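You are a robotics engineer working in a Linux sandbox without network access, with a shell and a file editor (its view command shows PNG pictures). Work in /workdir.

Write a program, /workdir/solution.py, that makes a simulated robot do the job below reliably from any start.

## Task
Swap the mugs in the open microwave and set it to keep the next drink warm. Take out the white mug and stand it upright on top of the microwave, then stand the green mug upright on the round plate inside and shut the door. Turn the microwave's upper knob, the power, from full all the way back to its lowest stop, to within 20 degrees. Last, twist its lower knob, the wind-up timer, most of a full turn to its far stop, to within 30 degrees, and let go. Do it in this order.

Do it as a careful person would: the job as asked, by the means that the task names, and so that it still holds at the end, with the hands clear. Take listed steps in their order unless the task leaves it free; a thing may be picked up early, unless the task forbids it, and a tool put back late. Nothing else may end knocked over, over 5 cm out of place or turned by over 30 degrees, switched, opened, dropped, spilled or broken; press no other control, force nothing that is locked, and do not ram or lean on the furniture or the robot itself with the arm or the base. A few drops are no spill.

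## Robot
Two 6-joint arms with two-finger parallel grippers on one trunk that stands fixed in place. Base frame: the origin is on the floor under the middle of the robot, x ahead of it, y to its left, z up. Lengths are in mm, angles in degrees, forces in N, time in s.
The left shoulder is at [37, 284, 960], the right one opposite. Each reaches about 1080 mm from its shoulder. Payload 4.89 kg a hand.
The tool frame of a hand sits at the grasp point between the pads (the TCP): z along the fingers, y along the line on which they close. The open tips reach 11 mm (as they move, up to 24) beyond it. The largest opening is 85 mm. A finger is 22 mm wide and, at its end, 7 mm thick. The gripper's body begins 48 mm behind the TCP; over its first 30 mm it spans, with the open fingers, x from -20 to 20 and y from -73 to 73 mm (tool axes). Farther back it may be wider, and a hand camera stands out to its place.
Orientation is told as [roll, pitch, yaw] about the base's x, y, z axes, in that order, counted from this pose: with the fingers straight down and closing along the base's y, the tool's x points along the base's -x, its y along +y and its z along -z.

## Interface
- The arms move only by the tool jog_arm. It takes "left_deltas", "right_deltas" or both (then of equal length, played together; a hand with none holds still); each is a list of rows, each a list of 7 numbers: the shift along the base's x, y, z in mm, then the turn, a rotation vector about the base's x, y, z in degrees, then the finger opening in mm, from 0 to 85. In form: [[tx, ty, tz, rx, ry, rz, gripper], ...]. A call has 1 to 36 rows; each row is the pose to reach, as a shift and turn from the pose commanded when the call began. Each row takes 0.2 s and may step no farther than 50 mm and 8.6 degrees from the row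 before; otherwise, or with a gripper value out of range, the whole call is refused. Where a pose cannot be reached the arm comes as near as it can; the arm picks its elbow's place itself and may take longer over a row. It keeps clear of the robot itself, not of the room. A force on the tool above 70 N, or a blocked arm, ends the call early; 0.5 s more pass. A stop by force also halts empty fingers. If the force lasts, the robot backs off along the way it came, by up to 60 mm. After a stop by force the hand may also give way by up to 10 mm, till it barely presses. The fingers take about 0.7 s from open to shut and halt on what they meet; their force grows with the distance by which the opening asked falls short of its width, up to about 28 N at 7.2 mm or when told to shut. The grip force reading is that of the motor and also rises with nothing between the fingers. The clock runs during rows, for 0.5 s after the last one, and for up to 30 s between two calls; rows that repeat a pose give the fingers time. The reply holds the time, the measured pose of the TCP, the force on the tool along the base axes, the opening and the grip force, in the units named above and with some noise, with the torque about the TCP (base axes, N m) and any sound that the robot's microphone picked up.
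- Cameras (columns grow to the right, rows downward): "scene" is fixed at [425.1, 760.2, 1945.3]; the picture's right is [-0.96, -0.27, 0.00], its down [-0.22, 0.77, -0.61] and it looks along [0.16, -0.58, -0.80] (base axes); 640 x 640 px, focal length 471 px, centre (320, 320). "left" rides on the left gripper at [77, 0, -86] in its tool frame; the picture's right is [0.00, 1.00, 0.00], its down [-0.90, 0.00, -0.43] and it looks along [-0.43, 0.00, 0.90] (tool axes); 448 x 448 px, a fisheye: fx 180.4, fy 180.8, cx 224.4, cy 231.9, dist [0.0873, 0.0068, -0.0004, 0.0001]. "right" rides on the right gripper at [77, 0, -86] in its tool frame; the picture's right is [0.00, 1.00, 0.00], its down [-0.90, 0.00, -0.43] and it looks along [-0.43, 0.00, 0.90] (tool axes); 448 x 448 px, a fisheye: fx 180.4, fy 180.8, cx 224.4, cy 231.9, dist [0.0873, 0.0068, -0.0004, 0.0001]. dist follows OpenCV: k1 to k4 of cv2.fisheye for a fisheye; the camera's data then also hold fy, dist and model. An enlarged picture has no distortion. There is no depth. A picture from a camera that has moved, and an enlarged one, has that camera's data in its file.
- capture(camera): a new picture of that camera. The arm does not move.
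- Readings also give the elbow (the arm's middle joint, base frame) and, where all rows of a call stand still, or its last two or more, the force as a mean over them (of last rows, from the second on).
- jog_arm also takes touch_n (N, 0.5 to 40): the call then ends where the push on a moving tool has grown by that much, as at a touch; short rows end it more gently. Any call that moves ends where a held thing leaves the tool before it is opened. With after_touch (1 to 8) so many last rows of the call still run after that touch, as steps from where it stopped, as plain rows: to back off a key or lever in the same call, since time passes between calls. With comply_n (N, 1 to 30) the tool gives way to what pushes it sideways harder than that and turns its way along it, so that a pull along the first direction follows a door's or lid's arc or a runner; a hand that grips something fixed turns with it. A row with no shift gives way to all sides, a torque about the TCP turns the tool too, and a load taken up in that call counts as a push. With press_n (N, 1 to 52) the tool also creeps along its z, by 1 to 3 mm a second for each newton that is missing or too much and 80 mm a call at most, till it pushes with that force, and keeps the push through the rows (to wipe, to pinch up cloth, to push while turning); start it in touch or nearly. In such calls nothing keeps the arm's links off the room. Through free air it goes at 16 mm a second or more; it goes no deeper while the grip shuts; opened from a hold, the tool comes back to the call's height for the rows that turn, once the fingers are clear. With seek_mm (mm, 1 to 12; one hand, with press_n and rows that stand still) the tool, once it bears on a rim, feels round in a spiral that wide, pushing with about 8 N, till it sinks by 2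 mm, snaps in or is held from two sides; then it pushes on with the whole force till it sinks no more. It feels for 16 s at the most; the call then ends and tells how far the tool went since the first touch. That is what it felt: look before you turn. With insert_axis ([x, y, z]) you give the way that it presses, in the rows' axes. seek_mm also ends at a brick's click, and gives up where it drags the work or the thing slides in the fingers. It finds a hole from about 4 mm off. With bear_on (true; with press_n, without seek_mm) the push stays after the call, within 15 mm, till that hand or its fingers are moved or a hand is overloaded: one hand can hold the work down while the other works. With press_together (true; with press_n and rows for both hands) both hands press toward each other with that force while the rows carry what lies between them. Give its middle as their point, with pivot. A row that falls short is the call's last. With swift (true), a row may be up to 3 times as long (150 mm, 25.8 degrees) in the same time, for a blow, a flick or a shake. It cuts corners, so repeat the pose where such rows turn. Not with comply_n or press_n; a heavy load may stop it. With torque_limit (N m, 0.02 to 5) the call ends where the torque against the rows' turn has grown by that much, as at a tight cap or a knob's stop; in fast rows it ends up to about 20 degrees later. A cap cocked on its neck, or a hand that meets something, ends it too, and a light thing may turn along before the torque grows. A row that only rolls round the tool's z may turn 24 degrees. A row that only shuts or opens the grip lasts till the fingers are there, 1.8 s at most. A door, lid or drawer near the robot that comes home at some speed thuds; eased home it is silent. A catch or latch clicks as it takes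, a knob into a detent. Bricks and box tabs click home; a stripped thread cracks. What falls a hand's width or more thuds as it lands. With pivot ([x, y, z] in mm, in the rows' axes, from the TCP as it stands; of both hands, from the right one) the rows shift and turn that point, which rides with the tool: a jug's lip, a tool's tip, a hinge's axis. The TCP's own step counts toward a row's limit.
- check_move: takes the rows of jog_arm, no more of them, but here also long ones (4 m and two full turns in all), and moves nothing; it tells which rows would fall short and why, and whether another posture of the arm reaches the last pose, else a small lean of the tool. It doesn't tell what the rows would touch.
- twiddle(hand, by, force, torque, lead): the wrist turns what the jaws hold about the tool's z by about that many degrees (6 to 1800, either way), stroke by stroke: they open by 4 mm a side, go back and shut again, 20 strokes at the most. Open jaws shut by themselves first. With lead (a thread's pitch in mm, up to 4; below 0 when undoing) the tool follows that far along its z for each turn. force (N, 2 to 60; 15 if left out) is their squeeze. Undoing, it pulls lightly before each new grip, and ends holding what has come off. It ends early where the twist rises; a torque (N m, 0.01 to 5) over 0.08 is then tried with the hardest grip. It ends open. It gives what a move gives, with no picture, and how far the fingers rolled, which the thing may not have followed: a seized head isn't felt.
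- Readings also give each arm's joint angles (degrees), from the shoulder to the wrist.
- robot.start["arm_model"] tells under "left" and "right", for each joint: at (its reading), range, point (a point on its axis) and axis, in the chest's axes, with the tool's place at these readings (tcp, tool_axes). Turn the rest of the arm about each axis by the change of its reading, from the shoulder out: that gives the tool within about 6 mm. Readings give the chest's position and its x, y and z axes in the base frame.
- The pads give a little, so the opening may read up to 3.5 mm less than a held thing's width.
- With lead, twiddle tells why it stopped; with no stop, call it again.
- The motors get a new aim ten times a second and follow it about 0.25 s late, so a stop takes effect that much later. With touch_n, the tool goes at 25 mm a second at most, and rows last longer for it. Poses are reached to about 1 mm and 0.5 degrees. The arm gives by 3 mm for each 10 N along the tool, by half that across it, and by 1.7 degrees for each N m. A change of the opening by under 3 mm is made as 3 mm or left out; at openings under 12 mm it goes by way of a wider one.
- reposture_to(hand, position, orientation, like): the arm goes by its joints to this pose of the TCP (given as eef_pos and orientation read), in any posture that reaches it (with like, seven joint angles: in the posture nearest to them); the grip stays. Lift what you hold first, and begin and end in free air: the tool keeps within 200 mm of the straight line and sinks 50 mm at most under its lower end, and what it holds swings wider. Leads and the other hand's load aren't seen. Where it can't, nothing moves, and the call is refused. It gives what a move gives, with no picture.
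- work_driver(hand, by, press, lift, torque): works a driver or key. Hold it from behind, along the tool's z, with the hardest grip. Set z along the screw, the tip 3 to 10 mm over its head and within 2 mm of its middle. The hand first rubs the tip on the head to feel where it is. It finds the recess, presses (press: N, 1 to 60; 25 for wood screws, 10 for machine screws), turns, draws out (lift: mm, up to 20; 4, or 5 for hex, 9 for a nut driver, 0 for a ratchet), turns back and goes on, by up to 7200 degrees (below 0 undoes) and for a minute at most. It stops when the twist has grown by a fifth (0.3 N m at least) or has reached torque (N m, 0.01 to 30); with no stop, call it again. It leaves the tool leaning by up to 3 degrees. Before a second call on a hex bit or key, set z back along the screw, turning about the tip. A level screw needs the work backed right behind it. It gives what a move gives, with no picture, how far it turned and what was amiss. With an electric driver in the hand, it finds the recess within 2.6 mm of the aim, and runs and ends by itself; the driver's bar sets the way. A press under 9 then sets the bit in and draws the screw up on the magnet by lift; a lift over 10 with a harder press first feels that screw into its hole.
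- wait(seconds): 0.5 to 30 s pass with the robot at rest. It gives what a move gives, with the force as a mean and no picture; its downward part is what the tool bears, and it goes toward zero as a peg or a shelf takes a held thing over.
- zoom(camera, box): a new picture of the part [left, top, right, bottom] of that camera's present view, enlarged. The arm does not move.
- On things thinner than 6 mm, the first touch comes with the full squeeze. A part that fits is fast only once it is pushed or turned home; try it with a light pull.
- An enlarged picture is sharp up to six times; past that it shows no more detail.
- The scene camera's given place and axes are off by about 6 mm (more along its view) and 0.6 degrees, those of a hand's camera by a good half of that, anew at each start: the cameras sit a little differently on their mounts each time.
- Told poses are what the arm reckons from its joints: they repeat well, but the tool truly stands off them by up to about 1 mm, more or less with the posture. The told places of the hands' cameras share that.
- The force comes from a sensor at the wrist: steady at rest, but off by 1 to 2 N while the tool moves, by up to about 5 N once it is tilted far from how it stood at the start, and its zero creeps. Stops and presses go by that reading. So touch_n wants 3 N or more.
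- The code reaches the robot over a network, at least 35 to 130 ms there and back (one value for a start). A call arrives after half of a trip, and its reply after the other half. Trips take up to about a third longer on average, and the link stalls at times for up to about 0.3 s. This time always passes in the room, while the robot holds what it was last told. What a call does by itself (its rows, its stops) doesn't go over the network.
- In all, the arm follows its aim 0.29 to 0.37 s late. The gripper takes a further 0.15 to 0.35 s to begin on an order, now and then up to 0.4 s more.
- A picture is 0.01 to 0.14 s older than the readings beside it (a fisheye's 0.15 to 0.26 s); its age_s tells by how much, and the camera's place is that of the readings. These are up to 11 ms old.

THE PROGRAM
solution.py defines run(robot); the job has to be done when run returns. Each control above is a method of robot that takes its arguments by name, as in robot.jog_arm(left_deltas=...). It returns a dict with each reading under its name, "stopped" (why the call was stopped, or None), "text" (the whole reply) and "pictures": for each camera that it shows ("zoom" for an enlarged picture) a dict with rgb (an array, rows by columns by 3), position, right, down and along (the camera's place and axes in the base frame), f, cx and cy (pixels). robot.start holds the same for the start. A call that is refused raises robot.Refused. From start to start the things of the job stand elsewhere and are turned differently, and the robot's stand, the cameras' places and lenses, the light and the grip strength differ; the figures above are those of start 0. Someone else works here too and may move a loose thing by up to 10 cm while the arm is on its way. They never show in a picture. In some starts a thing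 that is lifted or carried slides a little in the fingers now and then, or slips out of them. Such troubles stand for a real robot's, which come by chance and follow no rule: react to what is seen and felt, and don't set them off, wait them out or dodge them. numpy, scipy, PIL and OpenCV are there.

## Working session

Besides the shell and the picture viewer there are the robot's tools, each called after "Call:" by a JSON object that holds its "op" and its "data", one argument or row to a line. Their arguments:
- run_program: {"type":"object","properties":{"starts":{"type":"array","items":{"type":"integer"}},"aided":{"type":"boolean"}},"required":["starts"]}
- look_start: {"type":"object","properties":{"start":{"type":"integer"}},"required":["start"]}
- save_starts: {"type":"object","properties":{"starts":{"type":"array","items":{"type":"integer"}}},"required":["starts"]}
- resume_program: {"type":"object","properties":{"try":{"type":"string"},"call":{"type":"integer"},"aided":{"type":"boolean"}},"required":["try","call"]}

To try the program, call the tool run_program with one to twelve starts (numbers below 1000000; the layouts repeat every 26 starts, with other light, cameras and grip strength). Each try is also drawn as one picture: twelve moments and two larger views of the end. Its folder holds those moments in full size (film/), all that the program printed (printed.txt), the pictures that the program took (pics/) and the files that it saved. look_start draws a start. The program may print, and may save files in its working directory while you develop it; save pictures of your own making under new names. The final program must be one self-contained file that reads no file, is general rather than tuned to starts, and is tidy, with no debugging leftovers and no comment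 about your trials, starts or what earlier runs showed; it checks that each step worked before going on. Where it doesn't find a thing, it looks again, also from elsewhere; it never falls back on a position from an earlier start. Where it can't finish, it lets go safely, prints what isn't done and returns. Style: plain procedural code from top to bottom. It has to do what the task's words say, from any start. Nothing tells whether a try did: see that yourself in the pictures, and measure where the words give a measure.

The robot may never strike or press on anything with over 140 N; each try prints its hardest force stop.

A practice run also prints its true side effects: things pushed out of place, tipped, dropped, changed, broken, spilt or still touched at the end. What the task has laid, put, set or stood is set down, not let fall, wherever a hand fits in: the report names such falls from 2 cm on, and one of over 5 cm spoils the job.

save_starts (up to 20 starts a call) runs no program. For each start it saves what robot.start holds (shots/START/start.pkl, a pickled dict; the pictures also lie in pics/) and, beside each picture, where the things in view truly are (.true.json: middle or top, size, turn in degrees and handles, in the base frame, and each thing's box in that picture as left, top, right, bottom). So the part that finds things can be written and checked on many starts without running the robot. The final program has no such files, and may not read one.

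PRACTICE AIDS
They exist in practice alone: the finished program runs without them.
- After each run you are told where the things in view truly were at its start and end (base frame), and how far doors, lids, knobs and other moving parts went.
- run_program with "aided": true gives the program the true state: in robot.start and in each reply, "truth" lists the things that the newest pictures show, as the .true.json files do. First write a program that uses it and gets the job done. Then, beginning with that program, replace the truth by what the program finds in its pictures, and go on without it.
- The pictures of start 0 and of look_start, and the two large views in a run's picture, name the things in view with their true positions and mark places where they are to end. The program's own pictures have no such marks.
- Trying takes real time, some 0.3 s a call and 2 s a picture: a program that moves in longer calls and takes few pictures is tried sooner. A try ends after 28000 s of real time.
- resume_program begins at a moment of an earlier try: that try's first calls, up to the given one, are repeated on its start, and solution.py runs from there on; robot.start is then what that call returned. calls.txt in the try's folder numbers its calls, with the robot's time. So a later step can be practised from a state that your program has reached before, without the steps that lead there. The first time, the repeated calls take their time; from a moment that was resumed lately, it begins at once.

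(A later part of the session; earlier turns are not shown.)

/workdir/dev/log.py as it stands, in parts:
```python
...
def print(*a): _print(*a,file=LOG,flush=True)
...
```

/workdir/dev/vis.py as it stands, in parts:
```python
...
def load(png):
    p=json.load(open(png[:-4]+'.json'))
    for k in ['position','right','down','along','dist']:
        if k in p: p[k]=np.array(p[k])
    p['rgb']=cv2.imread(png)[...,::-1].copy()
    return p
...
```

Call:
{"op": "resume_program", "data": {
  "try": "028_start36",
  "call": 251,
  "aided": true
}}

```text
start 36: the program ran to its end; ended at 396 s after 8 calls; force stops 0; side effects: none; picture: runs/031_start36/film.png
truly, at the start (base frame, mm): mug middle [590.0, 348.0, 1077.0], turned 34.0 degrees; microwave top top [648.0, 300.0, 1250.0], turned -90.0 degrees; mug middle [612.0, -83.0, 1025.0], turned 37.0 degrees; microwave plate top [634.0, 348.0, 1032.0], turned -90.0 degrees; microwave door middle [282.0, 544.0, 1121.0], turned to 100.0 degrees (shut 0.0, open 100.0); microwave power dial middle [440.0, 127.0, 1174.0], turned to 180.0 degrees (shut 0.0, open 180.0); microwave timer dial middle [440.0, 127.0, 1077.0], turned to 0.0 degrees (shut 0.0, open 300.0); mug middle [624.0, -337.0, 1025.0], turned -110.0 degrees; bread roll middle [573.0, -510.0, 1007.0]; radio tuning knob middle [911.0, -269.0, 1036.0], turned to 0.0 degrees (shut 0.0, open 270.0); radio volume knob middle [911.0, -222.0, 1036.0], turned to 0.0 degrees (shut 0.0, open 270.0)
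truly, at the end (base frame, mm): mug middle [583.0, 282.0, 1295.0], turned -83.0 degrees; mug middle [616.0, 366.0, 1077.0], turned 104.0 degrees; microwave door middle [284.0, 498.0, 1121.0], turned to 84.8 degrees (shut 0.0, open 100.0); microwave power dial middle [440.0, 127.0, 1174.0], turned to 180.0 degrees (shut 0.0, open 180.0); microwave timer dial middle [440.0, 127.0, 1077.0], turned to 0.0 degrees (shut 0.0, open 300.0)
truly, parts that move: microwave door turns from 0 (shut) to 100 (open) degrees: 100 at the start, 84.8 to 100 on the way, 84.8 at the end; microwave power dial turns from 0 (shut) to 180 (open) degrees: 180 at the start, 180 to 180 on the way, 180 at the end; microwave timer dial turns from 0 (shut) to 300 (open) degrees: 0 at the start, 0 to 0 on the way, 0 at the end; radio tuning knob turns from 0 (shut) to 270 (open) degrees: 0 at the start, 0 to 0 on the way, 0 at the end; radio volume knob turns from 0 (shut) to 270 (open) degrees: 0 at the start, 0 to 0 on the way, 0 at the end
every row is in reach
[[ 282.  509. 1312.   89.   45.    0.]
 [ 279.  489. 1325.   85.   46.    0.]
 [ 276.  469. 1337.   80.   48.    0.]
 [ 271.  442. 1354.   74.   50.    0.]]
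--
every row is in reach
[[ 281.  510. 1312.   89.   44.    0.]
 [ 274.  492. 1325.   85.   45.    0.]
 [ 264.  468. 1343.   78.   46.    0.]
 [ 257.  450. 1355.   73.   47.    0.]]
--
every row is in reach
[[ 282.  510. 1308.   89.   44.    0.]
 [ 278.  491. 1310.   84.   44.    0.]
 [ 273.  466. 1312.   78.   44.    0.]
 [ 269.  447. 1313.   73.   44.    0.]]
--
True True
True
[[0.0, 0.0, -0.0, 3.0, 1.0, -6.0, 0.0], [0.0, 0.0, -0.0, 86.0, 16.0, -151.0, 0.0], [0.0, 0.0, -0.0, 90.0, 16.0, -157.0, 0.0], [0.0, 0.0, -0.0, 93.0, 17.0, -164.0, 0.0], [0.0, 0.0, -0.0, 97.0, 17.0, -170.0, 0.0], [0.0, 0.0, -0.0, 118.0, 21.0, -206.0, 0.0]]
True [ 350.  300. 1500.   10.   60.  118.] time: 396.4
left_eef_pos: [350.5, 300.0, 1499.6]
left_orientation: [26.8, 13.5, -104.6]
left_contact_force: [1.6, 0.9, 0.7]
left_moment: [-0.14, 0.26, -0.08]
left_gripper_width: 0.0
left_grasp_force: 20.7
left_joint angles: [2.4, -21.5, 0.0, 60.4, 68.1, 96.2, -107.1]
left_elbow: [-95.9, 420.1, 1356.
```

```bash
cd /workdir && python dev/build.py && wc solution.py && awk 'length>120' solution.py | wc -l && (python -m pyflakes solution.py 2>/dev/null || python -c "import ast;ast.parse(open('solution.py').read());print('ok')") && grep -n "truth\|open(\|pickle\|print(" solution.py; cat src/40_see.py src/42_oven.py src/44_mug.py src/46_rest.py
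```

```text
 1223  8062 62604 solution.py
0
ok
1204:                print(f"The {hand} hand stays where it is: {trouble}.")
1221:            print(f"Stopped: {trouble}. Not done: {', '.join(list(steps)[number:])}.")
# ---------------------------------------------------------------- cameras

def camera_of(job, view):
    """The place and the axes of a view's camera, with the correction found for its mount."""
    mount = job["mounts"].get(view["hand"], np.zeros(6))
    turn = Rotation.from_rotvec(view["tool"] @ mount[3:], degrees=True).as_matrix()
    return view["position"] + view["tool"] @ mount[:3], turn @ np.c_[view["right"], view["down"], view["along"]]


def project(job, view, points):
    """The pixels at which the view shows the points."""
    eye, axes = camera_of(job, view)
    x, y, z = np.moveaxis(np.float32(points - eye) @ np.float32(axes), -1, 0)
    if view.get("model") == "fisheye":
        radius = np.hypot(x, y) + 1e-6
        angle = np.minimum(np.arctan2(radius, z), 1.6)
        scale = angle * np.polyval(np.float32([*view["dist"][::-1], 1]), angle**2) / radius
    else:
        scale = 1 / np.maximum(z, 1.0)
    return np.stack([view["cx"] + view["f"] * x * scale, view["cy"] + view.get("fy", view["f"]) * y * scale], -1)


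def sample(image, pixels):
    """The image's values at the pixels; zero outside it."""
    maps = np.resize(np.float32(pixels), (pixels.size // 512 + 1, 256, 2))
    values = cv2.remap(image, maps, None, cv2.INTER_LINEAR)
    return values.reshape(-1, *image.shape[2:])[:pixels.size // 2].reshape(pixels.shape[:-1] + image.shape[2:])


def look(robot, job, hand):
    """A picture from the hand's camera, once the arm is at rest."""
    job["reading"] = robot.wait(seconds=0.5)
    return {**robot.capture(camera=hand)["pictures"][hand], "hand": hand, "tool": measured(job, hand)[1]}


def enlarge(robot, job, view, target, span):
    """A closer picture of what lies within span mm around the target, from where the view was taken."""
    half = np.clip(view["f"] * np.arctan2(span, np.linalg.norm(target - view["position"])), 38, 130)
    middle = np.clip(project(job, view, target), half + 1, len(view["rgb"]) - half - 1)
    box = [int(value) for value in np.r_[middle - half, middle + half]]
    return {**robot.zoom(camera=view["hand"], box=box)["pictures"]["zoom"], "hand": view["hand"], "tool": view["tool"]}


def look_from(robot, job, hand, target, *wish):
    """A picture of the target from about the wished distance, yaw, pitch and roll."""
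    poses = vantages(job, hand, target, *wish)
    if not len(poses):
        raise Trouble(f"the {hand} arm has no room to take a look")
    travel(robot, job, hand, poses)
    return look(robot, job, hand)


def edge_map(view, target, blur):
    """The sharp edges around a target, thinned and then blurred by so many mm, each as a vector at twice its angle."""
    size = int(len(view["rgb"]) * PIXELS_PER_MM * np.linalg.norm(view["position"] - target) / view["f"])
    image = cv2.resize(np.float32(view["rgb"]), (size, size), interpolation=cv2.INTER_AREA)
    image = cv2.GaussianBlur(np.log(image + 30), (0, 0), 0.75)
    dx, dy = (cv2.Sobel(image, -1, i, 1 - i) / 8 for i in (1, 0))
    power = (dx**2 + dy**2).mean(2) + 1e-9
    crest = (power / cv2.dilate(power, np.ones((3, 3)))) ** 2
    sharp = np.clip(2 - 2.4 * cv2.GaussianBlur(power, (0, 0), 3.5) / power, 0, 1)
    edges = np.dstack([(dx**2 - dy**2).mean(2), 2 * (dx * dy).mean(2)])
    edges *= (crest * sharp / (power + FAINT_EDGE**2))[..., None]
    edges = cv2.GaussianBlur(edges, (0, 0), blur * PIXELS_PER_MM) * 3.7 * blur * PIXELS_PER_MM
    edges /= np.maximum(np.linalg.norm(edges, axis=2, keepdims=True), 1)
    return cv2.resize(edges, view["rgb"].shape[:2])


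def edge_match(job, view, edges, points, tangents):
    """For each point of an outline, how well the picture shows an edge there that runs along the tangent."""
    pixels = project(job, view, points)
    dx, dy = np.moveaxis(project(job, view, points + tangents) - pixels, -1, 0)
    found = sample(edges, pixels)
    return (found[..., 0] * (dy**2 - dx**2) - found[..., 1] * 2 * dx * dy) / (dx**2 + dy**2 + 1e-6)
# ---------------------------------------------------------------- seeing the oven

def climb(score, best, steps, rounds):
    """The nearby maximum of a score, by ever finer steps."""
    for shrink in 0.7 ** np.arange(rounds):
        options = best + grid(*[(0, -shrink, shrink)] * len(best)) * steps
        best = options[score(options).argmax()]
    return best


def opening_points(count):
    """So many points along each side of the oven's opening, and the outward direction at each."""
    y, z = np.linspace(OPENING[0] + 28, OPENING[1] - 28, count).T[1:]
    points = np.vstack([grid(OPENING[:1, 0], OPENING[:, 1], z), grid(OPENING[:1, 0], y, OPENING[:, 2])])
    return points, ((points == OPENING[1]) * 1.0 - (points == OPENING[0]))


def glow(job, view, ovens, margin):
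    """For each guess at the oven's place, how much brighter the picture is inside its opening than outside."""
    rim, outward = opening_points(4)
    x, y, z = np.moveaxis([rim - margin * outward, rim + margin * outward], -1, 0)[:, :, None, :, None]
    points = ovens[:, None, :3] + x * heading(ovens[:, 3:]) + y * heading(ovens[:, 3:] + 90) + z * UP
    red = sample(cv2.GaussianBlur(view["rgb"], (0, 0), 1), project(job, view, points))[..., 0]
    inside, outside = ((red / view["rgb"].max()) ** 4).mean(2)
    return inside - outside


def follow_glow(job, view, oven):
    """The nearby place of the oven at which its opening best frames the light."""
    for margin in (24, 14, 8, 5):
        oven = climb(lambda ovens: glow(job, view, ovens, margin), oven, np.array([0.6, 0.6, 0.6, 0.06]) * margin, 7)
    return oven


def rough_oven(job, views):
    """The oven's place by its lit opening, to about two centimetres; None if no such light is seen."""
    ovens = grid(np.arange(350, 1000, 25), np.arange(-800, 801, 25), np.arange(780, 1150, 25), (-15, 0, 15))
    scores = [sum(glow(job, view, part, 25) for view in views) for part in np.array_split(ovens, 20)]
    oven = ovens[np.concatenate(scores).argmax()]
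    view = min(views, key=lambda view: abs(view["position"][1] - oven[1]))
    oven = follow_glow(job, view, oven)
    return oven if glow(job, view, oven[None], 12)[0] > 0.2 else None


def in_sight(job, view, points):
    """Whether points are in the picture, and hidden neither by the oven nor by the fingers."""
    rays = points - camera_of(job, view)[0]
    lengths = np.linalg.norm(rays, axis=1, keepdims=True)
    near_eye = CAMERA + (rays / lengths @ view["tool"])[:, None] * np.arange(40, 150, 5)[:, None]
    near_eye[..., 1] = np.abs(near_eye[..., 1])
    near_point = points[:, None] - rays[:, None] * np.geomspace(16 / lengths, 0.9, 50, axis=1)
    return ((box_gap(near_eye, hand_boxes(OPEN)).min(1) > 4)
            & (room_gap({**job, "clutter": []}, near_point, job["door"]).min(1) > 1)
            & (np.abs(project(job, view, points) / len(view["rgb"]) - 0.5).max(1) < 0.48))


def opening_edges(job, view, window):
    """Where the lit opening ends in the picture, within window mm of the model: points, pixels and their normals."""
    points, outward = opening_points(12)
    across = outward[:, None, None] * np.linspace(-window, window, 41)[:, None, None]
    along = np.cross(outward, [1, 0, 0])[:, None, None] * np.arange(-6, 7, 2)[:, None]
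    strips = project(job, view, from_oven(job, points[:, None, None] + across + along))
    profiles = sample(cv2.GaussianBlur(np.float32(view["rgb"]).mean(2), (0, 0), 0.8), strips).mean(2)
    drops = -np.gradient(profiles, axis=1)
    weights = np.maximum(drops - 0.6 * drops.max(1, keepdims=True), 0) + 1e-9
    pixels = (weights[..., None] * strips[:, :, 3]).sum(1) / weights.sum(1, keepdims=True)
    normals = (strips[:, 20, -1] - strips[:, 20, 0]) @ [[0, 1], [-1, 0]]
    good = in_sight(job, view, from_oven(job, points)) & (profiles[:, 0] > 1.3 * profiles.min(1) + 10)
    return points[good], pixels[good], normals[good] / np.linalg.norm(normals[good], axis=1, keepdims=True)


def fit_oven(job, views):
    """Fit the oven's place and the cameras' mounts to the opening's edges. Returns the share of them that agree."""
    def misses(values):
        job["oven"], job["mounts"] = values[:4], dict(zip(job["mounts"], values[4:].reshape(-1, 6) * MOUNT_SPREAD))
        return np.concatenate([((pixels - project(job, view, from_oven(job, points))) * normals).sum(1)
                               for view, (points, pixels, normals) in zip(views, edges)])

    values = np.r_[job["oven"], np.ravel([mount / MOUNT_SPREAD for mount in job["mounts"].values()])]
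    nudges, prior = np.eye(len(values)) / 10, np.eye(len(values))[4:]
    guesses = [{**job, "oven": follow_glow(job, view, job["oven"])} for view in views]
    for window in (10, 7, 5, 4):
        edges = [opening_edges(guess, view, window) for guess, view in zip(guesses, views)]
        guesses = [job] * len(views)
        for softness in (8, 4, 2, 1.5):
            off = misses(values)
            weights = 1 / np.hypot(1, off / softness)
            slopes = np.column_stack([10 * (misses(values + nudge) - off) for nudge in nudges])
            values = values - np.linalg.lstsq(np.vstack([slopes * weights[:, None], prior]),
                                              np.r_[off * weights, values[4:]], rcond=None)[0]
        off = misses(values)
    return (np.abs(off) < 1.5).sum() / (48 * len(views))
# ---------------------------------------------------------------- seeing the mugs

def body_match(job, view, edges, feet):
    """How well the picture shows both sides, the foot and the rim of a mug standing at each of these places."""
    toward = camera_of(job, view)[0] - feet
    facing = np.degrees(np.arctan2(toward[:, 1:2], toward[:, :1]))
    graze = np.degrees(np.arccos(np.minimum(MUG_RADIUS / np.hypot(toward[:, :1], toward[:, 1:2]), 1)))
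    heights = np.tile(np.linspace(6, 84, 14), 2)[:, None]
    sides = heading(facing + graze * np.repeat([-1, 1], 14)) * MUG_RADIUS + UP * heights
    arcs = np.repeat(MUG_ARCS if toward[0, 2] > MUG_HEIGHT + 15 else MUG_ARCS[:2], 6, axis=0)
    angles = facing + arcs[:, 2] + np.resize(np.linspace(-65, 65, 6), len(arcs))
    points = np.concatenate([sides, heading(angles) * arcs[:, :1] + UP * arcs[:, 1:2]], 1)
    tangents = np.concatenate([np.broadcast_to(UP, sides.shape), heading(angles + 90)], 1)
    match = edge_match(job, view, edges, feet[:, None] + points, tangents)
    parts = np.stack([part.mean(1) for part in np.split(match, (14, 28, 34), axis=1)])
    return np.maximum(parts + 0.06, 1e-3).prod(0) ** 0.25 - 0.06


def fit_body(job, views, middle, span):
    """The foot of the likeliest upright mug within span mm of a point on a surface, and how well it matches."""
    def match(feet):
        seen = [body_match(job, view, edges, feet) for view, edges in zip(views, maps)]
        return np.mean(seen, axis=0) - 0.005 * (feet[:, 2] - middle[2]) ** 2

    maps = [edge_map(view, middle, 2.0) for view in views]
    feet = middle + grid(*[np.arange(-span, span + 1, 3.0)] * 2, [0])
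    foot = feet[match(feet).argmax()]
    for blur in (1.2, 0.6):
        maps = [edge_map(view, middle, blur) for view in views]
        foot = climb(match, foot, np.array([1.5, 1.5, 1]) * blur, 8)
    return foot, match(foot[None])[0]


def handle_match(job, view, foot, bearings):
    """For each bearing, how much of a handle's outline the picture shows; what is hidden counts for nothing."""
    line = densify(HANDLE, 4)
    middle = foot + heading(bearings)[:, None] * line[:, :1] + UP * line[:, 1:]
    tangents = np.gradient(middle, axis=1)
    back = camera_of(job, view)[0] - middle
    back /= np.linalg.norm(back, axis=2, keepdims=True)
    across = np.cross(tangents, back)
    length = np.linalg.norm(across, axis=2)
    points = middle + np.multiply.outer([1 - TUBE, TUBE - 1], across / length[..., None])
    rays = points[..., None, :] + back[:, :, None] * np.arange(0, 120, 8)[:, None]
    shown = post_gap(rays, foot, MUG_RADIUS, MUG_HEIGHT).min(-1) > 1.5
    match = edge_match(job, view, edge_map(view, foot, 0.8), points, tangents / 4)
    return (shown * length * ((match.min(0) + match) / 2 - 0.15)).sum((0, 2))


def find_mug(job, views, middle, span):
    """The mug that stands upright within span mm of a point on a surface, or None."""
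    foot, match = fit_body(job, views, middle, span)
    if match < CLEAR_MATCH:
        return None
    bearings = np.arange(-180, 180, 1.5)
    shown = sum(handle_match(job, view, foot, bearings) for view in views)
    smoothed = sum(weight * np.roll(shown, step) for step, weight in zip(range(-2, 3), (1, 2, 3, 2, 1)))
    return np.r_[foot[:2], middle[2], bearings[smoothed.argmax()]]
# ---------------------------------------------------------------- seeing the counter and the knobs

def hues_from_above(job, view, height):
    """The picture laid onto a level plane over the counter: its colours without their brightness."""
    cells = from_oven(job, np.c_[COUNTER_CELLS.reshape(-1, 2), np.full(COUNTER_CELLS[..., 0].size, height)])
    colours = sample(view["rgb"], project(job, view, cells)).reshape(*COUNTER_CELLS.shape[:2], 3)
    colours = np.log(cv2.GaussianBlur(np.float32(colours), (0, 0), 1) + 8)
    return colours - colours.mean(2, keepdims=True)


def spot_green(job, views):
    """The point on the counter over which all views show the most green, or None."""
    green = np.min([hues_from_above(job, view, MUG_HEIGHT / 2)[..., 1] for view in views], axis=0)
    green = cv2.GaussianBlur(green - np.median(green), (0, 0), 5)
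    return from_oven(job, np.r_[COUNTER_CELLS.reshape(-1, 2)[green.argmax()], 0]) if green.max() > 0.05 else None


def find_clutter(job, views):
    """Boxes around whatever else than the green mug differs in colour from the counter."""
    hues = [hues_from_above(job, view, 10) for view in views]
    hues = [hue - np.median(hue[:60].reshape(-1, 3), axis=0) for hue in hues]
    strengths = np.linalg.norm(hues, axis=3)
    odd = np.min(strengths * (np.array(hues)[..., 1] < 0.6 * strengths), axis=0)
    mask = cv2.morphologyEx(np.uint8(odd > 0.19), cv2.MORPH_OPEN, np.ones((7, 7)))
    boxes = [[(*COUNTER_CELLS[top, left] - 20, 0), (*COUNTER_CELLS[top + rows - 1, left + columns - 1] + 20, 100)]
             for left, top, columns, rows, _ in cv2.connectedComponentsWithStats(mask)[2][1:]]
    return np.reshape(np.float32(boxes), (-1, 2, 3))


def pointer_angle(job, view, knob):
    """The angle of the white mark on a knob's blade, clockwise from straight up; None if it does not stand out."""
    def shade(radius, aside):
        points = hubs[:, None] + radius * along + aside * np.cross(along, [1, 0, 0])
        return sample(gray, project(job, view, from_oven(job, points)))

    angles = np.arange(-24, 336, 2.0)
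    along = heading(angles)[:, ::-1] * [1, -1, 1]
    hubs = knob + grid([0], *[np.arange(-4, 4.1, 0.5)] * 2)
    gray = cv2.GaussianBlur(np.log(np.float32(view["rgb"]).mean(2) + 10), (0, 0), 1.0)
    mark = np.array([np.minimum(shade(radius, 0.5) - shade(radius, 1.8), shade(radius, -0.5) - shade(radius, -1.8))
                     for radius in np.linspace(8.5, 16.5, 7)])
    inner_end = shade(8.5, 0) - shade(5.5, 0)
    uneven = [np.abs(shade(radius, 0) - shade(radius, aside)) for radius, aside in grid((-14, -8, -2, 4), (-1.8, 1.8))]
    contrast = (np.minimum((mark.mean(0) + mark.min(0)) / 2, 2 * inner_end) - np.mean(uneven, axis=0)).max(0)
    return angles[contrast.argmax()] if contrast.max() > 0.06 else None
```

Call:
{"op": "run_program", "data": {
  "starts": [104,105,108,109,111,114,115,116,126,129,117,122]
}}

```text
start 104: the program ran to its end; ended at 527 s after 303 calls; force stops 0; side effects: none; picture: runs/032_start104/film.png
truly, at the start (base frame, mm): mug middle [821.0, 254.0, 1077.0], turned 36.0 degrees; microwave top top [848.0, 200.0, 1250.0], turned -90.0 degrees; mug middle [843.0, -288.0, 1025.0], turned 45.0 degrees; microwave door middle [482.0, 444.0, 1121.0], turned to 100.0 degrees (shut 0.0, open 100.0); microwave power dial middle [640.0, 26.0, 1174.0], turned to 180.0 degrees (shut 0.0, open 180.0); microwave timer dial middle [640.0, 26.0, 1077.0], turned to 0.0 degrees (shut 0.0, open 300.0)
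truly, at the end (base frame, mm): mug middle [749.0, 220.0, 1295.0], turned 110.0 degrees; microwave top top [848.0, 200.0, 1250.0], turned -90.0 degrees; mug middle [822.0, 272.0, 1077.0], turned 90.0 degrees; microwave door middle [668.0, 256.0, 1121.0], turned to 0.0 degrees (shut 0.0, open 100.0); microwave power dial middle [640.0, 26.0, 1174.0], turned to 0.0 degrees (shut 0.0, open 180.0); microwave timer dial middle [640.0, 26.0, 1077.0], turned to 297.9 degrees (shut 0.0, open 300.0)
truly, parts that move: microwave door turns from 0 (shut) to 100 (open) degrees: 100 at the start, -0 to 100 on the way, 0 at the end; microwave power dial turns from 0 (shut) to 180 (open) degrees: 180 at the start, -0 to 180 on the way, 0 at the end; microwave timer dial turns from 0 (shut) to 300 (open) degrees: 0 at the start, 0 to 300 on the way, 297.9 at the end; microwave turntable turns from 0 (shut) to 90 (open) degrees: -0 at the start, -2.3 to 1569.5 on the way, 1569.5 at the end; radio volume knob turns from 0 (shut) to 270 (open) degrees: 0 at the start, 0 to 0 on the way, 0 at the end; radio tuning knob turns from 0 (shut) to 270 (open) degrees: 0 at the start, 0 to 0 on the way, 0 at the end

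start 105: the program ran to its end; ended at 507 s after 283 calls; force stops 0; side effects: none; picture: runs/032_start105/film.png
truly, at the start (base frame, mm): mug middle [879.0, 499.0, 1077.0], turned 5.0 degrees; microwave top top [848.0, 400.0, 1250.0], turned -90.0 degrees; mug middle [888.0, 23.0, 1025.0], turned -98.0 degrees; microwave plate top [834.0, 447.0, 1032.0], turned -90.0 degrees; microwave door middle [482.0, 644.0, 1121.0], turned to 100.0 degrees (shut 0.0, open 100.0); microwave power dial middle [640.0, 226.0, 1174.0], turned to 180.0 degrees (shut 0.0, open 180.0); microwave timer dial middle [640.0, 226.0, 1077.0], turned to 0.0 degrees (shut 0.0, open 300.0); bread roll middle [773.0, -410.0, 1007.0]; mug middle [824.0, -237.0, 1025.0], turned -110.0 degrees
truly, at the end (base frame, mm): mug middle [765.0, 387.0, 1295.0], turned -55.0 degrees; mug middle [855.0, 441.0, 1077.0], turned 17.0 degrees; microwave door middle [668.0, 456.0, 1121.0], turned to 0.0 degrees (shut 0.0, open 100.0); microwave power dial middle [640.0, 226.0, 1174.0], turned to 0.1 degrees (shut 0.0, open 180.0); microwave timer dial middle [640.0, 226.0, 1077.0], turned to 297.9 degrees (shut 0.0, open 300.0)
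truly, parts that move: microwave door turns from 0 (shut) to 100 (open) degrees: 100 at the start, -0 to 100 on the way, 0 at the end; microwave power dial turns from 0 (shut) to 180 (open) degrees: 180 at the start, -0 to 180 on the way, 0.1 at the end; microwave timer dial turns from 0 (shut) to 300 (open) degrees: 0 at the start, 0 to 300 on the way, 297.9 at the end; microwave turntable turns from 0 (shut) to 90 (open) degrees: -0 at the start, -0 to 1381.8 on the way, 1381.8 at the end; radio volume knob turns from 0 (shut) to 270 (open) degrees: 0 at the start, 0 to 0 on the way, 0 at the end; radio tuning knob turns from 0 (shut) to 270 (open) degrees: 0 at the start, 0 to 0 on the way, 0 at the end

start 108: the program ran to its end; ended at 439 s after 244 calls; force stops 0; side effects: none; picture: runs/032_start108/film.png
truly, at the start (base frame, mm): mug middle [627.0, 314.0, 1077.0], turned -172.0 degrees; microwave top top [698.0, 250.0, 1250.0], turned -90.0 degrees; mug middle [551.0, -121.0, 1025.0], turned -95.0 degrees; microwave plate top [684.0, 297.0, 1032.0], turned -90.0 degrees; microwave door middle [333.0, 494.0, 1121.0], turned to 100.0 degrees (shut 0.0, open 100.0); microwave power dial middle [490.0, 76.0, 1174.0], turned to 180.0 degrees (shut 0.0, open 180.0); microwave timer dial middle [490.0, 76.0, 1077.0], turned to 0.0 degrees (shut 0.0, open 300.0)
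truly, at the end (base frame, mm): mug middle [631.0, 270.0, 1295.0], turned 97.0 degrees; mug middle [681.0, 318.0, 1077.0], turned 129.0 degrees; microwave plate top [684.0, 297.0, 1032.0], turned 121.0 degrees; microwave door middle [518.0, 306.0, 1121.0], turned to 0.0 degrees (shut 0.0, open 100.0); microwave power dial middle [490.0, 76.0, 1174.0], turned to 0.0 degrees (shut 0.0, open 180.0); microwave timer dial middle [490.0, 76.0, 1077.0], turned to 297.9 degrees (shut 0.0, open 300.0)
truly, parts that move: microwave door turns from 0 (shut) to 100 (open) degrees: 100 at the start, -0 to 100 on the way, 0 at the end; microwave power dial turns from 0 (shut) to 180 (open) degrees: 180 at the start, -0 to 180 on the way, 0 at the end; microwave timer dial turns from 0 (shut) to 300 (open) degrees: 0 at the start, 0 to 300 on the way, 297.9 at the end; microwave turntable turns from 0 (shut) to 90 (open) degrees: 0 at the start, -0.8 to 1462.2 on the way, 1462.2 at the end; radio volume knob turns from 0 (shut) to 270 (open) degrees: 0 at the start, 0 to 0 on the way, 0 at the end

start 109: the program ran to its end; ended at 428 s after 235 calls; force stops 0; side effects: none; picture: runs/032_start109/film.png
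truly, at the start (base frame, mm): mug middle [730.0, -319.0, 1077.0], turned -147.0 degrees; microwave top top [748.0, -300.0, 1250.0], turned -90.0 degrees; mug middle [812.0, -624.0, 1025.0], turned -55.0 degrees; microwave plate top [734.0, -253.0, 1032.0], turned -90.0 degrees; microwave door middle [382.0, -56.0, 1121.0], turned to 100.0 degrees (shut 0.0, open 100.0); microwave power dial middle [540.0, -474.0, 1174.0], turned to 180.0 degrees (shut 0.0, open 180.0); microwave timer dial middle [540.0, -474.0, 1077.0], turned to 0.0 degrees (shut 0.0, open 300.0)
truly, at the end (base frame, mm): mug middle [646.0, -317.0, 1295.0], turned -114.0 degrees; microwave top top [748.0, -300.0, 1250.0], turned -90.0 degrees; microwave door middle [568.0, -244.0, 1121.0], turned to 0.0 degrees (shut 0.0, open 100.0); microwave power dial middle [540.0, -474.0, 1174.0], turned to 0.0 degrees (shut 0.0, open 180.0); microwave timer dial middle [540.0, -474.0, 1077.0], turned to 298.0 degrees (shut 0.0, open 300.0)
truly, parts that move: microwave door turns from 0 (shut) to 100 (open) degrees: 100 at the start, -0 to 100 on the way, 0 at the end; microwave power dial turns from 0 (shut) to 180 (open) degrees: 180 at the start, 0 to 180 on the way, 0 at the end; microwave timer dial turns from 0 (shut) to 300 (open) degrees: 0 at the start, 0 to 300 on the way, 298 at the end; microwave turntable turns from 0 (shut) to 90 (open) degrees: -0 at the start, -0.4 to 1483.2 on the way, 1483.2 at the end; radio volume knob turns from 0 (shut) to 270 (open) degrees: 0 at the start, 0 to 0 on the way, 0 at the end; radio tuning knob turns from 0 (shut) to 270 (open) degrees: 0 at the start, 0 to 0 on the way, 0 at the end

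start 111: the program ran to its end; ended at 473 s after 259 calls; force stops 0; side effects: none; picture: runs/032_start111/film.png
truly, at the start (base frame, mm): mug middle [886.0, 526.0, 1077.0], turned -17.0 degrees; microwave top top [898.0, 450.0, 1250.0], turned -90.0 degrees; mug middle [972.0, -36.0, 1025.0], turned 167.0 degrees; microwave plate top [884.0, 497.0, 1032.0], turned -90.0 degrees; microwave door middle [532.0, 694.0, 1121.0], turned to 100.0 degrees (shut 0.0, open 100.0); microwave power dial middle [690.0, 276.0, 1174.0], turned to 180.0 degrees (shut 0.0, open 180.0); microwave timer dial middle [690.0, 276.0, 1077.0], turned to 0.0 degrees (shut 0.0, open 300.0); bread roll middle [823.0, -360.0, 1007.0]; mug middle [874.0, -187.0, 1025.0], turned -110.0 degrees
truly, at the end (base frame, mm): mug middle [831.0, 434.0, 1295.0], turned -86.0 degrees; mug middle [881.0, 517.0, 1077.0], turned 121.0 degrees; microwave door middle [718.0, 506.0, 1121.0], turned to 0.0 degrees (shut 0.0, open 100.0); microwave power dial middle [690.0, 276.0, 1174.0], turned to 0.0 degrees (shut 0.0, open 180.0); microwave timer dial middle [690.0, 276.0, 1077.0], turned to 297.9 degrees (shut 0.0, open 300.0)
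truly, parts that move: microwave door turns from 0 (shut) to 100 (open) degrees: 100 at the start, -0 to 100 on the way, 0 at the end; microwave power dial turns from 0 (shut) to 180 (open) degrees: 180 at the start, -0 to 180 on the way, 0 at the end; microwave timer dial turns from 0 (shut) to 300 (open) degrees: 0 at the start, 0 to 300 on the way, 297.9 at the end; microwave turntable turns from 0 (shut) to 90 (open) degrees: -0 at the start, -0.7 to 1498.8 on the way, 1498.8 at the end; radio volume knob turns from 0 (shut) to 270 (open) degrees: 0 at the start, 0 to 0 on the way, 0 at the end; radio tuning knob turns from 0 (shut) to 270 (open) degrees: 0 at the start, 0 to 0 on the way, 0 at the end

start 114: the program ran to its end; ended at 557 s after 307 calls; force stops 0; side effects: none; picture: runs/032_start114/film.png
truly, at the start (base frame, mm): mug middle [590.0, 348.0, 1077.0], turned 34.0 degrees; microwave top top [648.0, 300.0, 1250.0], turned -90.0 degrees; mug middle [612.0, -83.0, 1025.0], turned 37.0 degrees; microwave plate top [634.0, 348.0, 1032.0], turned -90.0 degrees; microwave door middle [282.0, 544.0, 1121.0], turned to 100.0 degrees (shut 0.0, open 100.0); microwave power dial middle [440.0, 127.0, 1174.0], turned to 180.0 degrees (shut 0.0, open 180.0); microwave timer dial middle [440.0, 127.0, 1077.0], turned to 0.0 degrees (shut 0.0, open 300.0); mug middle [624.0, -337.0, 1025.0], turned -110.0 degrees; bread roll middle [573.0, -510.0, 1007.0]; radio tuning knob middle [911.0, -269.0, 1036.0], turned to 0.0 degrees (shut 0.0, open 270.0); radio volume knob middle [911.0, -222.0, 1036.0], turned to 0.0 degrees (shut 0.0, open 270.0)
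truly, at the end (base frame, mm): mug middle [550.0, 319.0, 1295.0], turned 104.0 degrees; microwave top top [648.0, 300.0, 1250.0], turned -90.0 degrees; mug middle [659.0, 353.0, 1077.0], turned -12.0 degrees; microwave door middle [468.0, 356.0, 1121.0], turned to 0.0 degrees (shut 0.0, open 100.0); microwave power dial middle [440.0, 127.0, 1174.0], turned to 0.0 degrees (shut 0.0, open 180.0); microwave timer dial middle [440.0, 127.0, 1077.0], turned to 297.8 degrees (shut 0.0, open 300.0)
truly, parts that move: microwave door turns from 0 (shut) to 100 (open) degrees: 100 at the start, -0 to 100 on the way, 0 at the end; microwave power dial turns from 0 (shut) to 180 (open) degrees: 180 at the start, 0 to 180 on the way, 0 at the end; microwave timer dial turns from 0 (shut) to 300 (open) degrees: 0 at the start, 0 to 300 on the way, 297.8 at the end; radio tuning knob turns from 0 (shut) to 270 (open) degrees: 0 at the start, 0 to 0 on the way, 0 at the end; radio volume knob turns from 0 (shut) to 270 (open) degrees: 0 at the start, 0 to 0 on the way, 0 at the end; microwave turntable turns from 0 (shut) to 90 (open) degrees: -0 at the start, -0 to 1450 on the way, 1450 at the end

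start 115: the program ran to its end; ended at 431 s after 239 calls; force stops 0; side effects: none; picture: runs/032_start115/film.png
truly, at the start (base frame, mm): mug middle [842.0, -123.0, 1077.0], turned 32.0 degrees; microwave top top [797.0, -150.0, 1250.0], turned -90.0 degrees; mug middle [976.0, -654.0, 1025.0], turned -81.0 degrees; microwave plate top [783.0, -103.0, 1032.0], turned -90.0 degrees; microwave door middle [432.0, 94.0, 1121.0], turned to 100.0 degrees (shut 0.0, open 100.0); microwave power dial middle [590.0, -324.0, 1174.0], turned to 180.0 degrees (shut 0.0, open 180.0); microwave timer dial middle [590.0, -324.0, 1077.0], turned to 0.0 degrees (shut 0.0, open 300.0)
truly, at the end (base frame, mm): mug middle [709.0, -130.0, 1295.0], turned 80.0 degrees; microwave top top [797.0, -150.0, 1250.0], turned -90.0 degrees; mug middle [816.0, -94.0, 1077.0], turned 63.0 degrees; microwave door middle [618.0, -94.0, 1121.0], turned to 0.0 degrees (shut 0.0, open 100.0); microwave power dial middle [590.0, -324.0, 1174.0], turned to 0.0 degrees (shut 0.0, open 180.0); microwave timer dial middle [590.0, -324.0, 1077.0], turned to 297.9 degrees (shut 0.0, open 300.0)
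truly, parts that move: microwave door turns from 0 (shut) to 100 (open) degrees: 100 at the start, -0 to 100 on the way, 0 at the end; microwave power dial turns from 0 (shut) to 180 (open) degrees: 180 at the start, -0 to 180 on the way, 0 at the end; microwave timer dial turns from 0 (shut) to 300 (open) degrees: 0 at the start, 0 to 300 on the way, 297.9 at the end; microwave turntable turns from 0 (shut) to 90 (open) degrees: 0 at the start, -0.7 to 1436.4 on the way, 1436.4 at the end; radio volume knob turns from 0 (shut) to 270 (open) degrees: 0 at the start, 0 to 0 on the way, 0 at the end; radio tuning knob turns from 0 (shut) to 270 (open) degrees: 0 at the start, 0 to 0 on the way, 0 at the end

start 116: the program ran to its end; ended at 429 s after 252 calls; force stops 0; side effects: none; picture: runs/032_start116/film.png
truly, at the start (base frame, mm): mug middle [797.0, -74.0, 1077.0], turned -156.0 degrees; microwave top top [797.0, -150.0, 1250.0], turned -90.0 degrees; mug middle [833.0, -451.0, 1025.0], turned -5.0 degrees; microwave plate top [783.0, -103.0, 1032.0], turned -90.0 degrees; microwave door middle [432.0, 94.0, 1121.0], turned to 100.0 degrees (shut 0.0, open 100.0); microwave power dial middle [590.0, -324.0, 1174.0], turned to 180.0 degrees (shut 0.0, open 180.0); microwave timer dial middle [590.0, -324.0, 1077.0], turned to 0.0 degrees (shut 0.0, open 300.0)
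truly, at the end (base frame, mm): mug middle [698.0, -167.0, 1295.0], turned -109.0 degrees; microwave top top [797.0, -150.0, 1250.0], turned -90.0 degrees; mug middle [803.0, -86.0, 1077.0], turned 76.0 degrees; microwave door middle [618.0, -94.0, 1121.0], turned to 0.0 degrees (shut 0.0, open 100.0); microwave power dial middle [590.0, -324.0, 1174.0], turned to 0.0 degrees (shut 0.0, open 180.0); microwave timer dial middle [590.0, -324.0, 1077.0], turned to 298.0 degrees (shut 0.0, open 300.0)
truly, parts that move: microwave door turns from 0 (shut) to 100 (open) degrees: 100 at the start, -0 to 100 on the way, 0 at the end; microwave power dial turns from 0 (shut) to 180 (open) degrees: 180 at the start, -0 to 180 on the way, 0 at the end; microwave timer dial turns from 0 (shut) to 300 (open) degrees: 0 at the start, 0 to 300 on the way, 298 at the end; microwave turntable turns from 0 (shut) to 90 (open) degrees: 0 at the start, -0.4 to 1474.4 on the way, 1474.4 at the end; radio volume knob turns from 0 (shut) to 270 (open) degrees: 0 at the start, 0 to 0 on the way, 0 at the end; radio tuning knob turns from 0 (shut) to 270 (open) degrees: 0 at the start, 0 to 0 on the way, 0 at the end

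start 126: the program ran to its end; ended at 477 s after 278 calls; force stops 0; side effects: none; picture: runs/032_start126/film.png
truly, at the start (base frame, mm): mug middle [905.0, 469.0, 1077.0], turned -11.0 degrees; microwave top top [898.0, 350.0, 1250.0], turned -90.0 degrees; mug middle [951.0, 15.0, 1025.0], turned -47.0 degrees; microwave plate top [884.0, 398.0, 1032.0], turned -90.0 degrees; microwave door middle [532.0, 594.0, 1121.0], turned to 100.0 degrees (shut 0.0, open 100.0); microwave power dial middle [690.0, 176.0, 1174.0], turned to 180.0 degrees (shut 0.0, open 180.0); microwave timer dial middle [690.0, 176.0, 1077.0], turned to 0.0 degrees (shut 0.0, open 300.0); bread roll middle [823.0, -460.0, 1007.0]; mug middle [874.0, -287.0, 1025.0], turned -110.0 degrees
truly, at the end (base frame, mm): mug middle [834.0, 333.0, 1295.0], turned -83.0 degrees; mug middle [868.0, 406.0, 1077.0], turned -168.0 degrees; microwave plate top [884.0, 398.0, 1032.0], turned 177.0 degrees; microwave door middle [718.0, 406.0, 1121.0], turned to 0.0 degrees (shut 0.0, open 100.0); microwave power dial middle [690.0, 176.0, 1174.0], turned to 0.0 degrees (shut 0.0, open 180.0); microwave timer dial middle [690.0, 176.0, 1077.0], turned to 297.7 degrees (shut 0.0, open 300.0)
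truly, parts that move: microwave door turns from 0 (shut) to 100 (open) degrees: 100 at the start, -0 to 100 on the way, 0 at the end; microwave power dial turns from 0 (shut) to 180 (open) degrees: 180 at the start, -0 to 180 on the way, 0 at the end; microwave timer dial turns from 0 (shut) to 300 (open) degrees: 0 at the start, 0 to 300 on the way, 297.7 at the end; microwave turntable turns from 0 (shut) to 90 (open) degrees: -0 at the start, -0.4 to 1458.6 on the way, 1458.6 at the end; radio volume knob turns from 0 (shut) to 270 (open) degrees: 0 at the start, 0 to 0 on the way, 0 at the end; radio tuning knob turns from 0 (shut) to 270 (open) degrees: 0 at the start, 0 to 0 on the way, 0 at the end

start 129: the program ran to its end; ended at 431 s after 245 calls; force stops 0; side effects: none; picture: runs/032_start129/film.png
truly, at the start (base frame, mm): mug middle [711.0, 396.0, 1077.0], turned -131.0 degrees; microwave top top [748.0, 300.0, 1250.0], turned -90.0 degrees; mug middle [600.0, -89.0, 1025.0], turned -130.0 degrees; microwave plate top [734.0, 348.0, 1032.0], turned -90.0 degrees; microwave door middle [382.0, 544.0, 1121.0], turned to 100.0 degrees (shut 0.0, open 100.0); microwave power dial middle [540.0, 127.0, 1174.0], turned to 180.0 degrees (shut 0.0, open 180.0); microwave timer dial middle [540.0, 127.0, 1077.0], turned to 0.0 degrees (shut 0.0, open 300.0); mug middle [724.0, -337.0, 1025.0], turned -110.0 degrees; bread roll middle [673.0, -510.0, 1007.0]
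truly, at the end (base frame, mm): mug middle [653.0, 282.0, 1295.0], turned -95.0 degrees; mug middle [729.0, 370.0, 1077.0], turned 142.0 degrees; microwave door middle [568.0, 356.0, 1121.0], turned to 0.0 degrees (shut 0.0, open 100.0); microwave power dial middle [540.0, 127.0, 1174.0], turned to 0.0 degrees (shut 0.0, open 180.0); microwave timer dial middle [540.0, 127.0, 1077.0], turned to 297.9 degrees (shut 0.0, open 300.0)
truly, parts that move: microwave door turns from 0 (shut) to 100 (open) degrees: 100 at the start, -0 to 100 on the way, 0 at the end; microwave power dial turns from 0 (shut) to 180 (open) degrees: 180 at the start, -0 to 180 on the way, 0 at the end; microwave timer dial turns from 0 (shut) to 300 (open) degrees: 0 at the start, 0 to 300 on the way, 297.9 at the end; microwave turntable turns from 0 (shut) to 90 (open) degrees: 0 at the start, 0 to 1491.7 on the way, 1491.7 at the end; radio volume knob turns from 0 (shut) to 270 (open) degrees: 0 at the start, 0 to 0 on the way, 0 at the end; radio tuning knob turns from 0 (shut) to 270 (open) degrees: 0 at the start, 0 to 0 on the way, 0 at the end

start 117: the program ran to its end; ended at 521 s after 303 calls; force stops 0; side effects: none; picture: runs/032_start117/film.png
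truly, at the start (base frame, mm): mug middle [838.0, 218.0, 1077.0], turned 171.0 degrees; microwave top top [848.0, 200.0, 1250.0], turned -90.0 degrees; mug middle [1000.0, -218.0, 1025.0], turned 75.0 degrees; microwave plate top [834.0, 247.0, 1032.0], turned -90.0 degrees; microwave door middle [482.0, 444.0, 1121.0], turned to 100.0 degrees (shut 0.0, open 100.0); microwave power dial middle [640.0, 26.0, 1174.0], turned to 180.0 degrees (shut 0.0, open 180.0); microwave timer dial middle [640.0, 26.0, 1077.0], turned to 0.0 degrees (shut 0.0, open 300.0)
truly, at the end (base frame, mm): mug middle [746.0, 215.0, 1295.0], turned 121.0 degrees; mug middle [849.0, 268.0, 1077.0], turned 22.0 degrees; microwave door middle [668.0, 256.0, 1121.0], turned to 0.0 degrees (shut 0.0, open 100.0); microwave power dial middle [640.0, 26.0, 1174.0], turned to 0.0 degrees (shut 0.0, open 180.0); microwave timer dial middle [640.0, 26.0, 1077.0], turned to 297.8 degrees (shut 0.0, open 300.0)
truly, parts that move: microwave door turns from 0 (shut) to 100 (open) degrees: 100 at the start, -0 to 100 on the way, 0 at the end; microwave power dial turns from 0 (shut) to 180 (open) degrees: 180 at the start, -0 to 180 on the way, 0 at the end; microwave timer dial turns from 0 (shut) to 300 (open) degrees: 0 at the start, 0 to 300 on the way, 297.8 at the end; microwave turntable turns from 0 (shut) to 90 (open) degrees: -0 at the start, -0 to 1506 on the way, 1506 at the end; radio volume knob turns from 0 (shut) to 270 (open) degrees: 0 at the start, 0 to 0 on the way, 0 at the end; radio tuning knob turns from 0 (shut) to 270 (open) degrees: 0 at the start, 0 to 0 on the way, 0 at the end

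start 122: the program ran to its end; ended at 540 s after 324 calls; force stops 0; side effects: none; picture: runs/032_start122/film.png
truly, at the start (base frame, mm): mug middle [670.0, 307.0, 1077.0], turned -138.0 degrees; microwave top top [698.0, 250.0, 1250.0], turned -90.0 degrees; mug middle [718.0, -231.0, 1025.0], turned -152.0 degrees; microwave plate top [684.0, 297.0, 1032.0], turned -90.0 degrees; microwave door middle [333.0, 494.0, 1121.0], turned to 100.0 degrees (shut 0.0, open 100.0); microwave power dial middle [490.0, 76.0, 1174.0], turned to 180.0 degrees (shut 0.0, open 180.0); microwave timer dial middle [490.0, 76.0, 1077.0], turned to 0.0 degrees (shut 0.0, open 300.0)
truly, at the end (base frame, mm): mug middle [612.0, 236.0, 1295.0], turned -69.0 degrees; microwave top top [698.0, 250.0, 1250.0], turned -90.0 degrees; mug middle [684.0, 318.0, 1077.0], turned 126.0 degrees; microwave door middle [518.0, 306.0, 1121.0], turned to 0.0 degrees (shut 0.0, open 100.0); microwave power dial middle [490.0, 76.0, 1174.0], turned to 0.0 degrees (shut 0.0, open 180.0); microwave timer dial middle [490.0, 76.0, 1077.0], turned to 297.9 degrees (shut 0.0, open 300.0)
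truly, parts that move: microwave door turns from 0 (shut) to 100 (open) degrees: 100 at the start, -0 to 100 on the way, 0 at the end; microwave power dial turns from 0 (shut) to 180 (open) degrees: 180 at the start, -0 to 180 on the way, 0 at the end; microwave timer dial turns from 0 (shut) to 300 (open) degrees: 0 at the start, 0 to 300 on the way, 297.9 at the end; microwave turntable turns from 0 (shut) to 90 (open) degrees: 0 at the start, -0.7 to 1457.6 on the way, 1457.6 at the end; radio volume knob turns from 0 (shut) to 270 (open) degrees: 0 at the start, 0 to 0 on the way, 0 at the end; radio tuning knob turns from 0 (shut) to 270 (open) degrees: 0 at the start, 0 to 0 on the way, 0 at the end
```

```bash
cd /workdir && for d in runs/032_*; do echo "$d: $(wc -c < $d/printed.txt) $(cat $d/printed.txt)"; done; ls runs/032_start109/film
```

```text
runs/032_start104: 0 
runs/032_start105: 0 
runs/032_start108: 0 
runs/032_start109: 0 
runs/032_start111: 0 
runs/032_start114: 0 
runs/032_start115: 0 
runs/032_start116: 0 
runs/032_start117: 0 
runs/032_start122: 0 
runs/032_start126: 0 
runs/032_start129: 0 
00_0s.png
01_27s.png
02_45s.png
03_77s.png
04_106s.png
05_125s.png
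06_158s.png
07_189s.png
08_240s.png
09_302s.png
10_359s.png
11_428s.png
```

View /workdir/runs/032_start109/film.png

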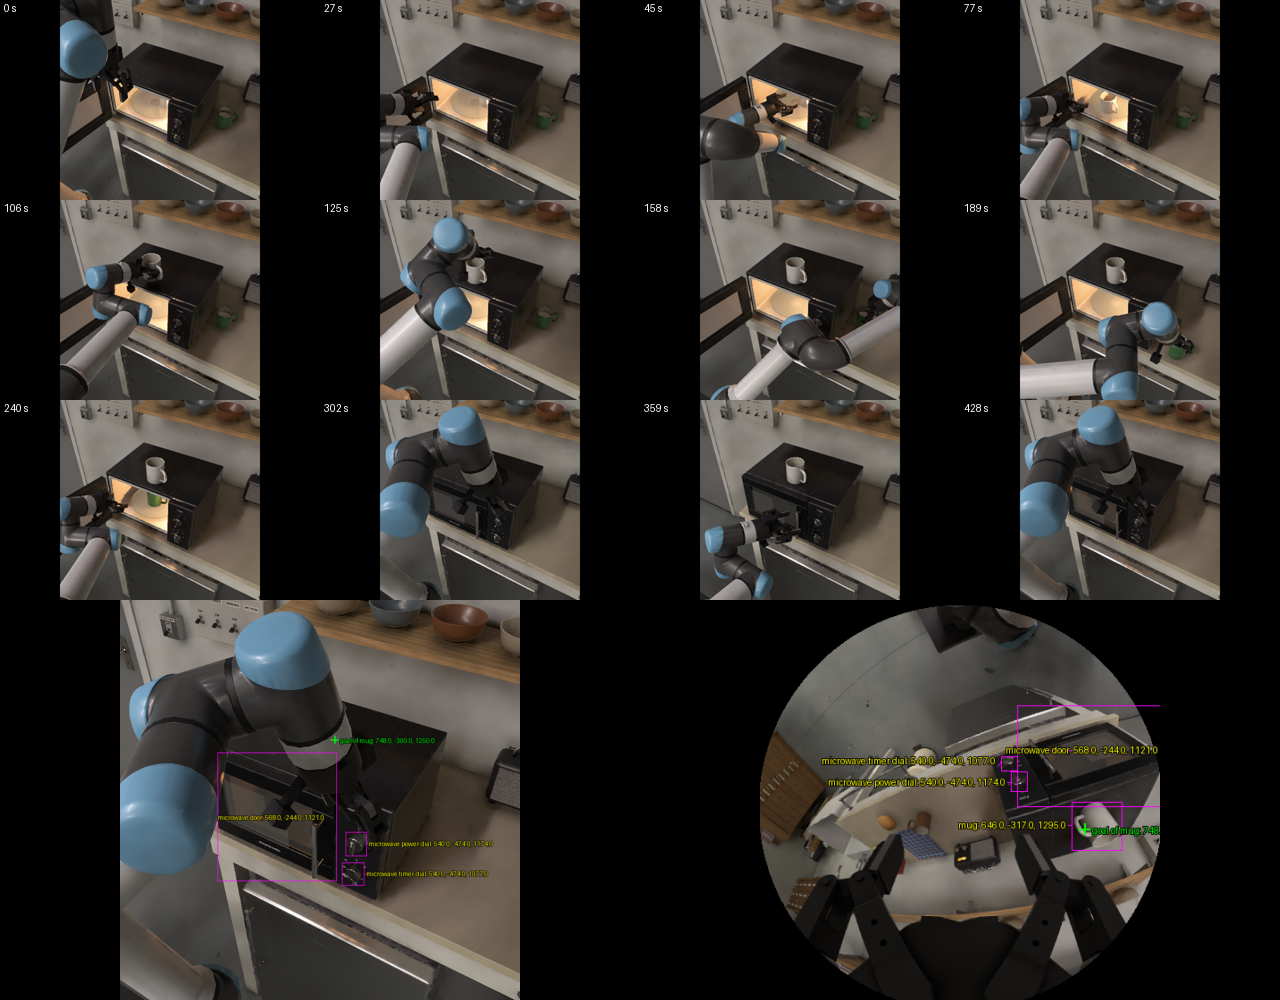

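```bash
cd /workdir && python - <<'EOF'
import json,glob
f=sorted(glob.glob('shots/*/pics/*scene.true.json')+glob.glob('shots/*/*scene.true.json'))
print(len(f))
seen=set()
for p in f:
    d=json.load(open(p))
    for t in (d if isinstance(d,list) else d.get('things',d)):
        if t['name'] in ('microwave top','microwave plate','mug') and t['name'] not in seen:
            seen.add(t['name']); print(p,t)
import numpy as np
# start: (top centre), white (x,y,yaw), green (x,y,yaw)
R={104:((848,200),(749,220,110),(822,272,90)),105:((848,400),(765,387,-55),(855,441,17)),108:((698,250),(631,270,97),(681,318,129)),
109:((748,-300),(646,-317,-114),None),111:((898,450),(831,434,-86),(881,517,121)),114:((648,300),(550,319,104),(659,353,-12)),
115:((797,-150),(709,-130,80),(816,-94,63)),116:((797,-150),(698,-167,-109),(803,-86,76)),126:((898,350),(834,333,-83),(868,406,-168)),
129:((748,300),(653,282,-95),(729,370,142)),117:((848,200),(746,215,121),(849,268,22)),122:((698,250),(612,236,-69),(684,318,126))}
for s,(top,w,g) in R.items():
    ax=lambda m: np.array(m[:2])-19.5*np.array([np.cos(np.radians(m[2])),np.sin(np.radians(m[2]))])
    a=ax(w)-top
    print(s,'white axis from top centre',a.round(),'foot to front edge',round(162+a[0]-39),'| green axis from plate centre',None if g is None else np.linalg.norm(ax(g)-(np.array(top)+[-14,47])).round())
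EOF
```

```text
40
shots/0/pics/000_scene.true.json {'name': 'mug', 'centre': [821.0, 254.0, 1077.0], 'size': [117.0, 78.0, 90.0], 'yaw': 36.0, 'tilt': 0, 'foot_top_z': [1032.0, 1122.0], 'handles': [[863.0, 284.0, 1083.0]]}
shots/0/pics/000_scene.true.json {'name': 'microwave top', 'top': [848.0, 200.0, 1250.0], 'size': [440.0, 305.0], 'yaw': -90.0}
shots/1/pics/000_scene.true.json {'name': 'microwave plate', 'top': [834.0, 447.0, 1032.0], 'size': [197.0, 197.0], 'yaw': -90.0}
104 white axis from top centre [-92.   2.] foot to front edge 31 | green axis from plate centre 13.0
105 white axis from top centre [-94.   3.] foot to front edge 29 | green axis from plate centre 12.0
108 white axis from top centre [-65.   1.] foot to front edge 58 | green axis from plate centre 11.0
109 white axis from top centre [-94.   1.] foot to front edge 29 | green axis from plate centre None
111 white axis from top centre [-68.   3.] foot to front edge 55 | green axis from plate centre 8.0
114 white axis from top centre [-93.   0.] foot to front edge 30 | green axis from plate centre 12.0
115 white axis from top centre [-91.   1.] foot to front edge 32 | green axis from plate centre 26.0
116 white axis from top centre [-93.   1.] foot to front edge 30 | green axis from plate centre 15.0
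126 white axis from top centre [-66.   2.] foot to front edge 57 | green axis from plate centre 13.0
129 white axis from top centre [-93.   1.] foot to front edge 30 | green axis from plate centre 15.0
117 white axis from top centre [-92.  -2.] foot to front edge 31 | green axis from plate centre 14.0
122 white axis from top centre [-93.   4.] foot to front edge 30 | green axis from plate centre 13.0
```

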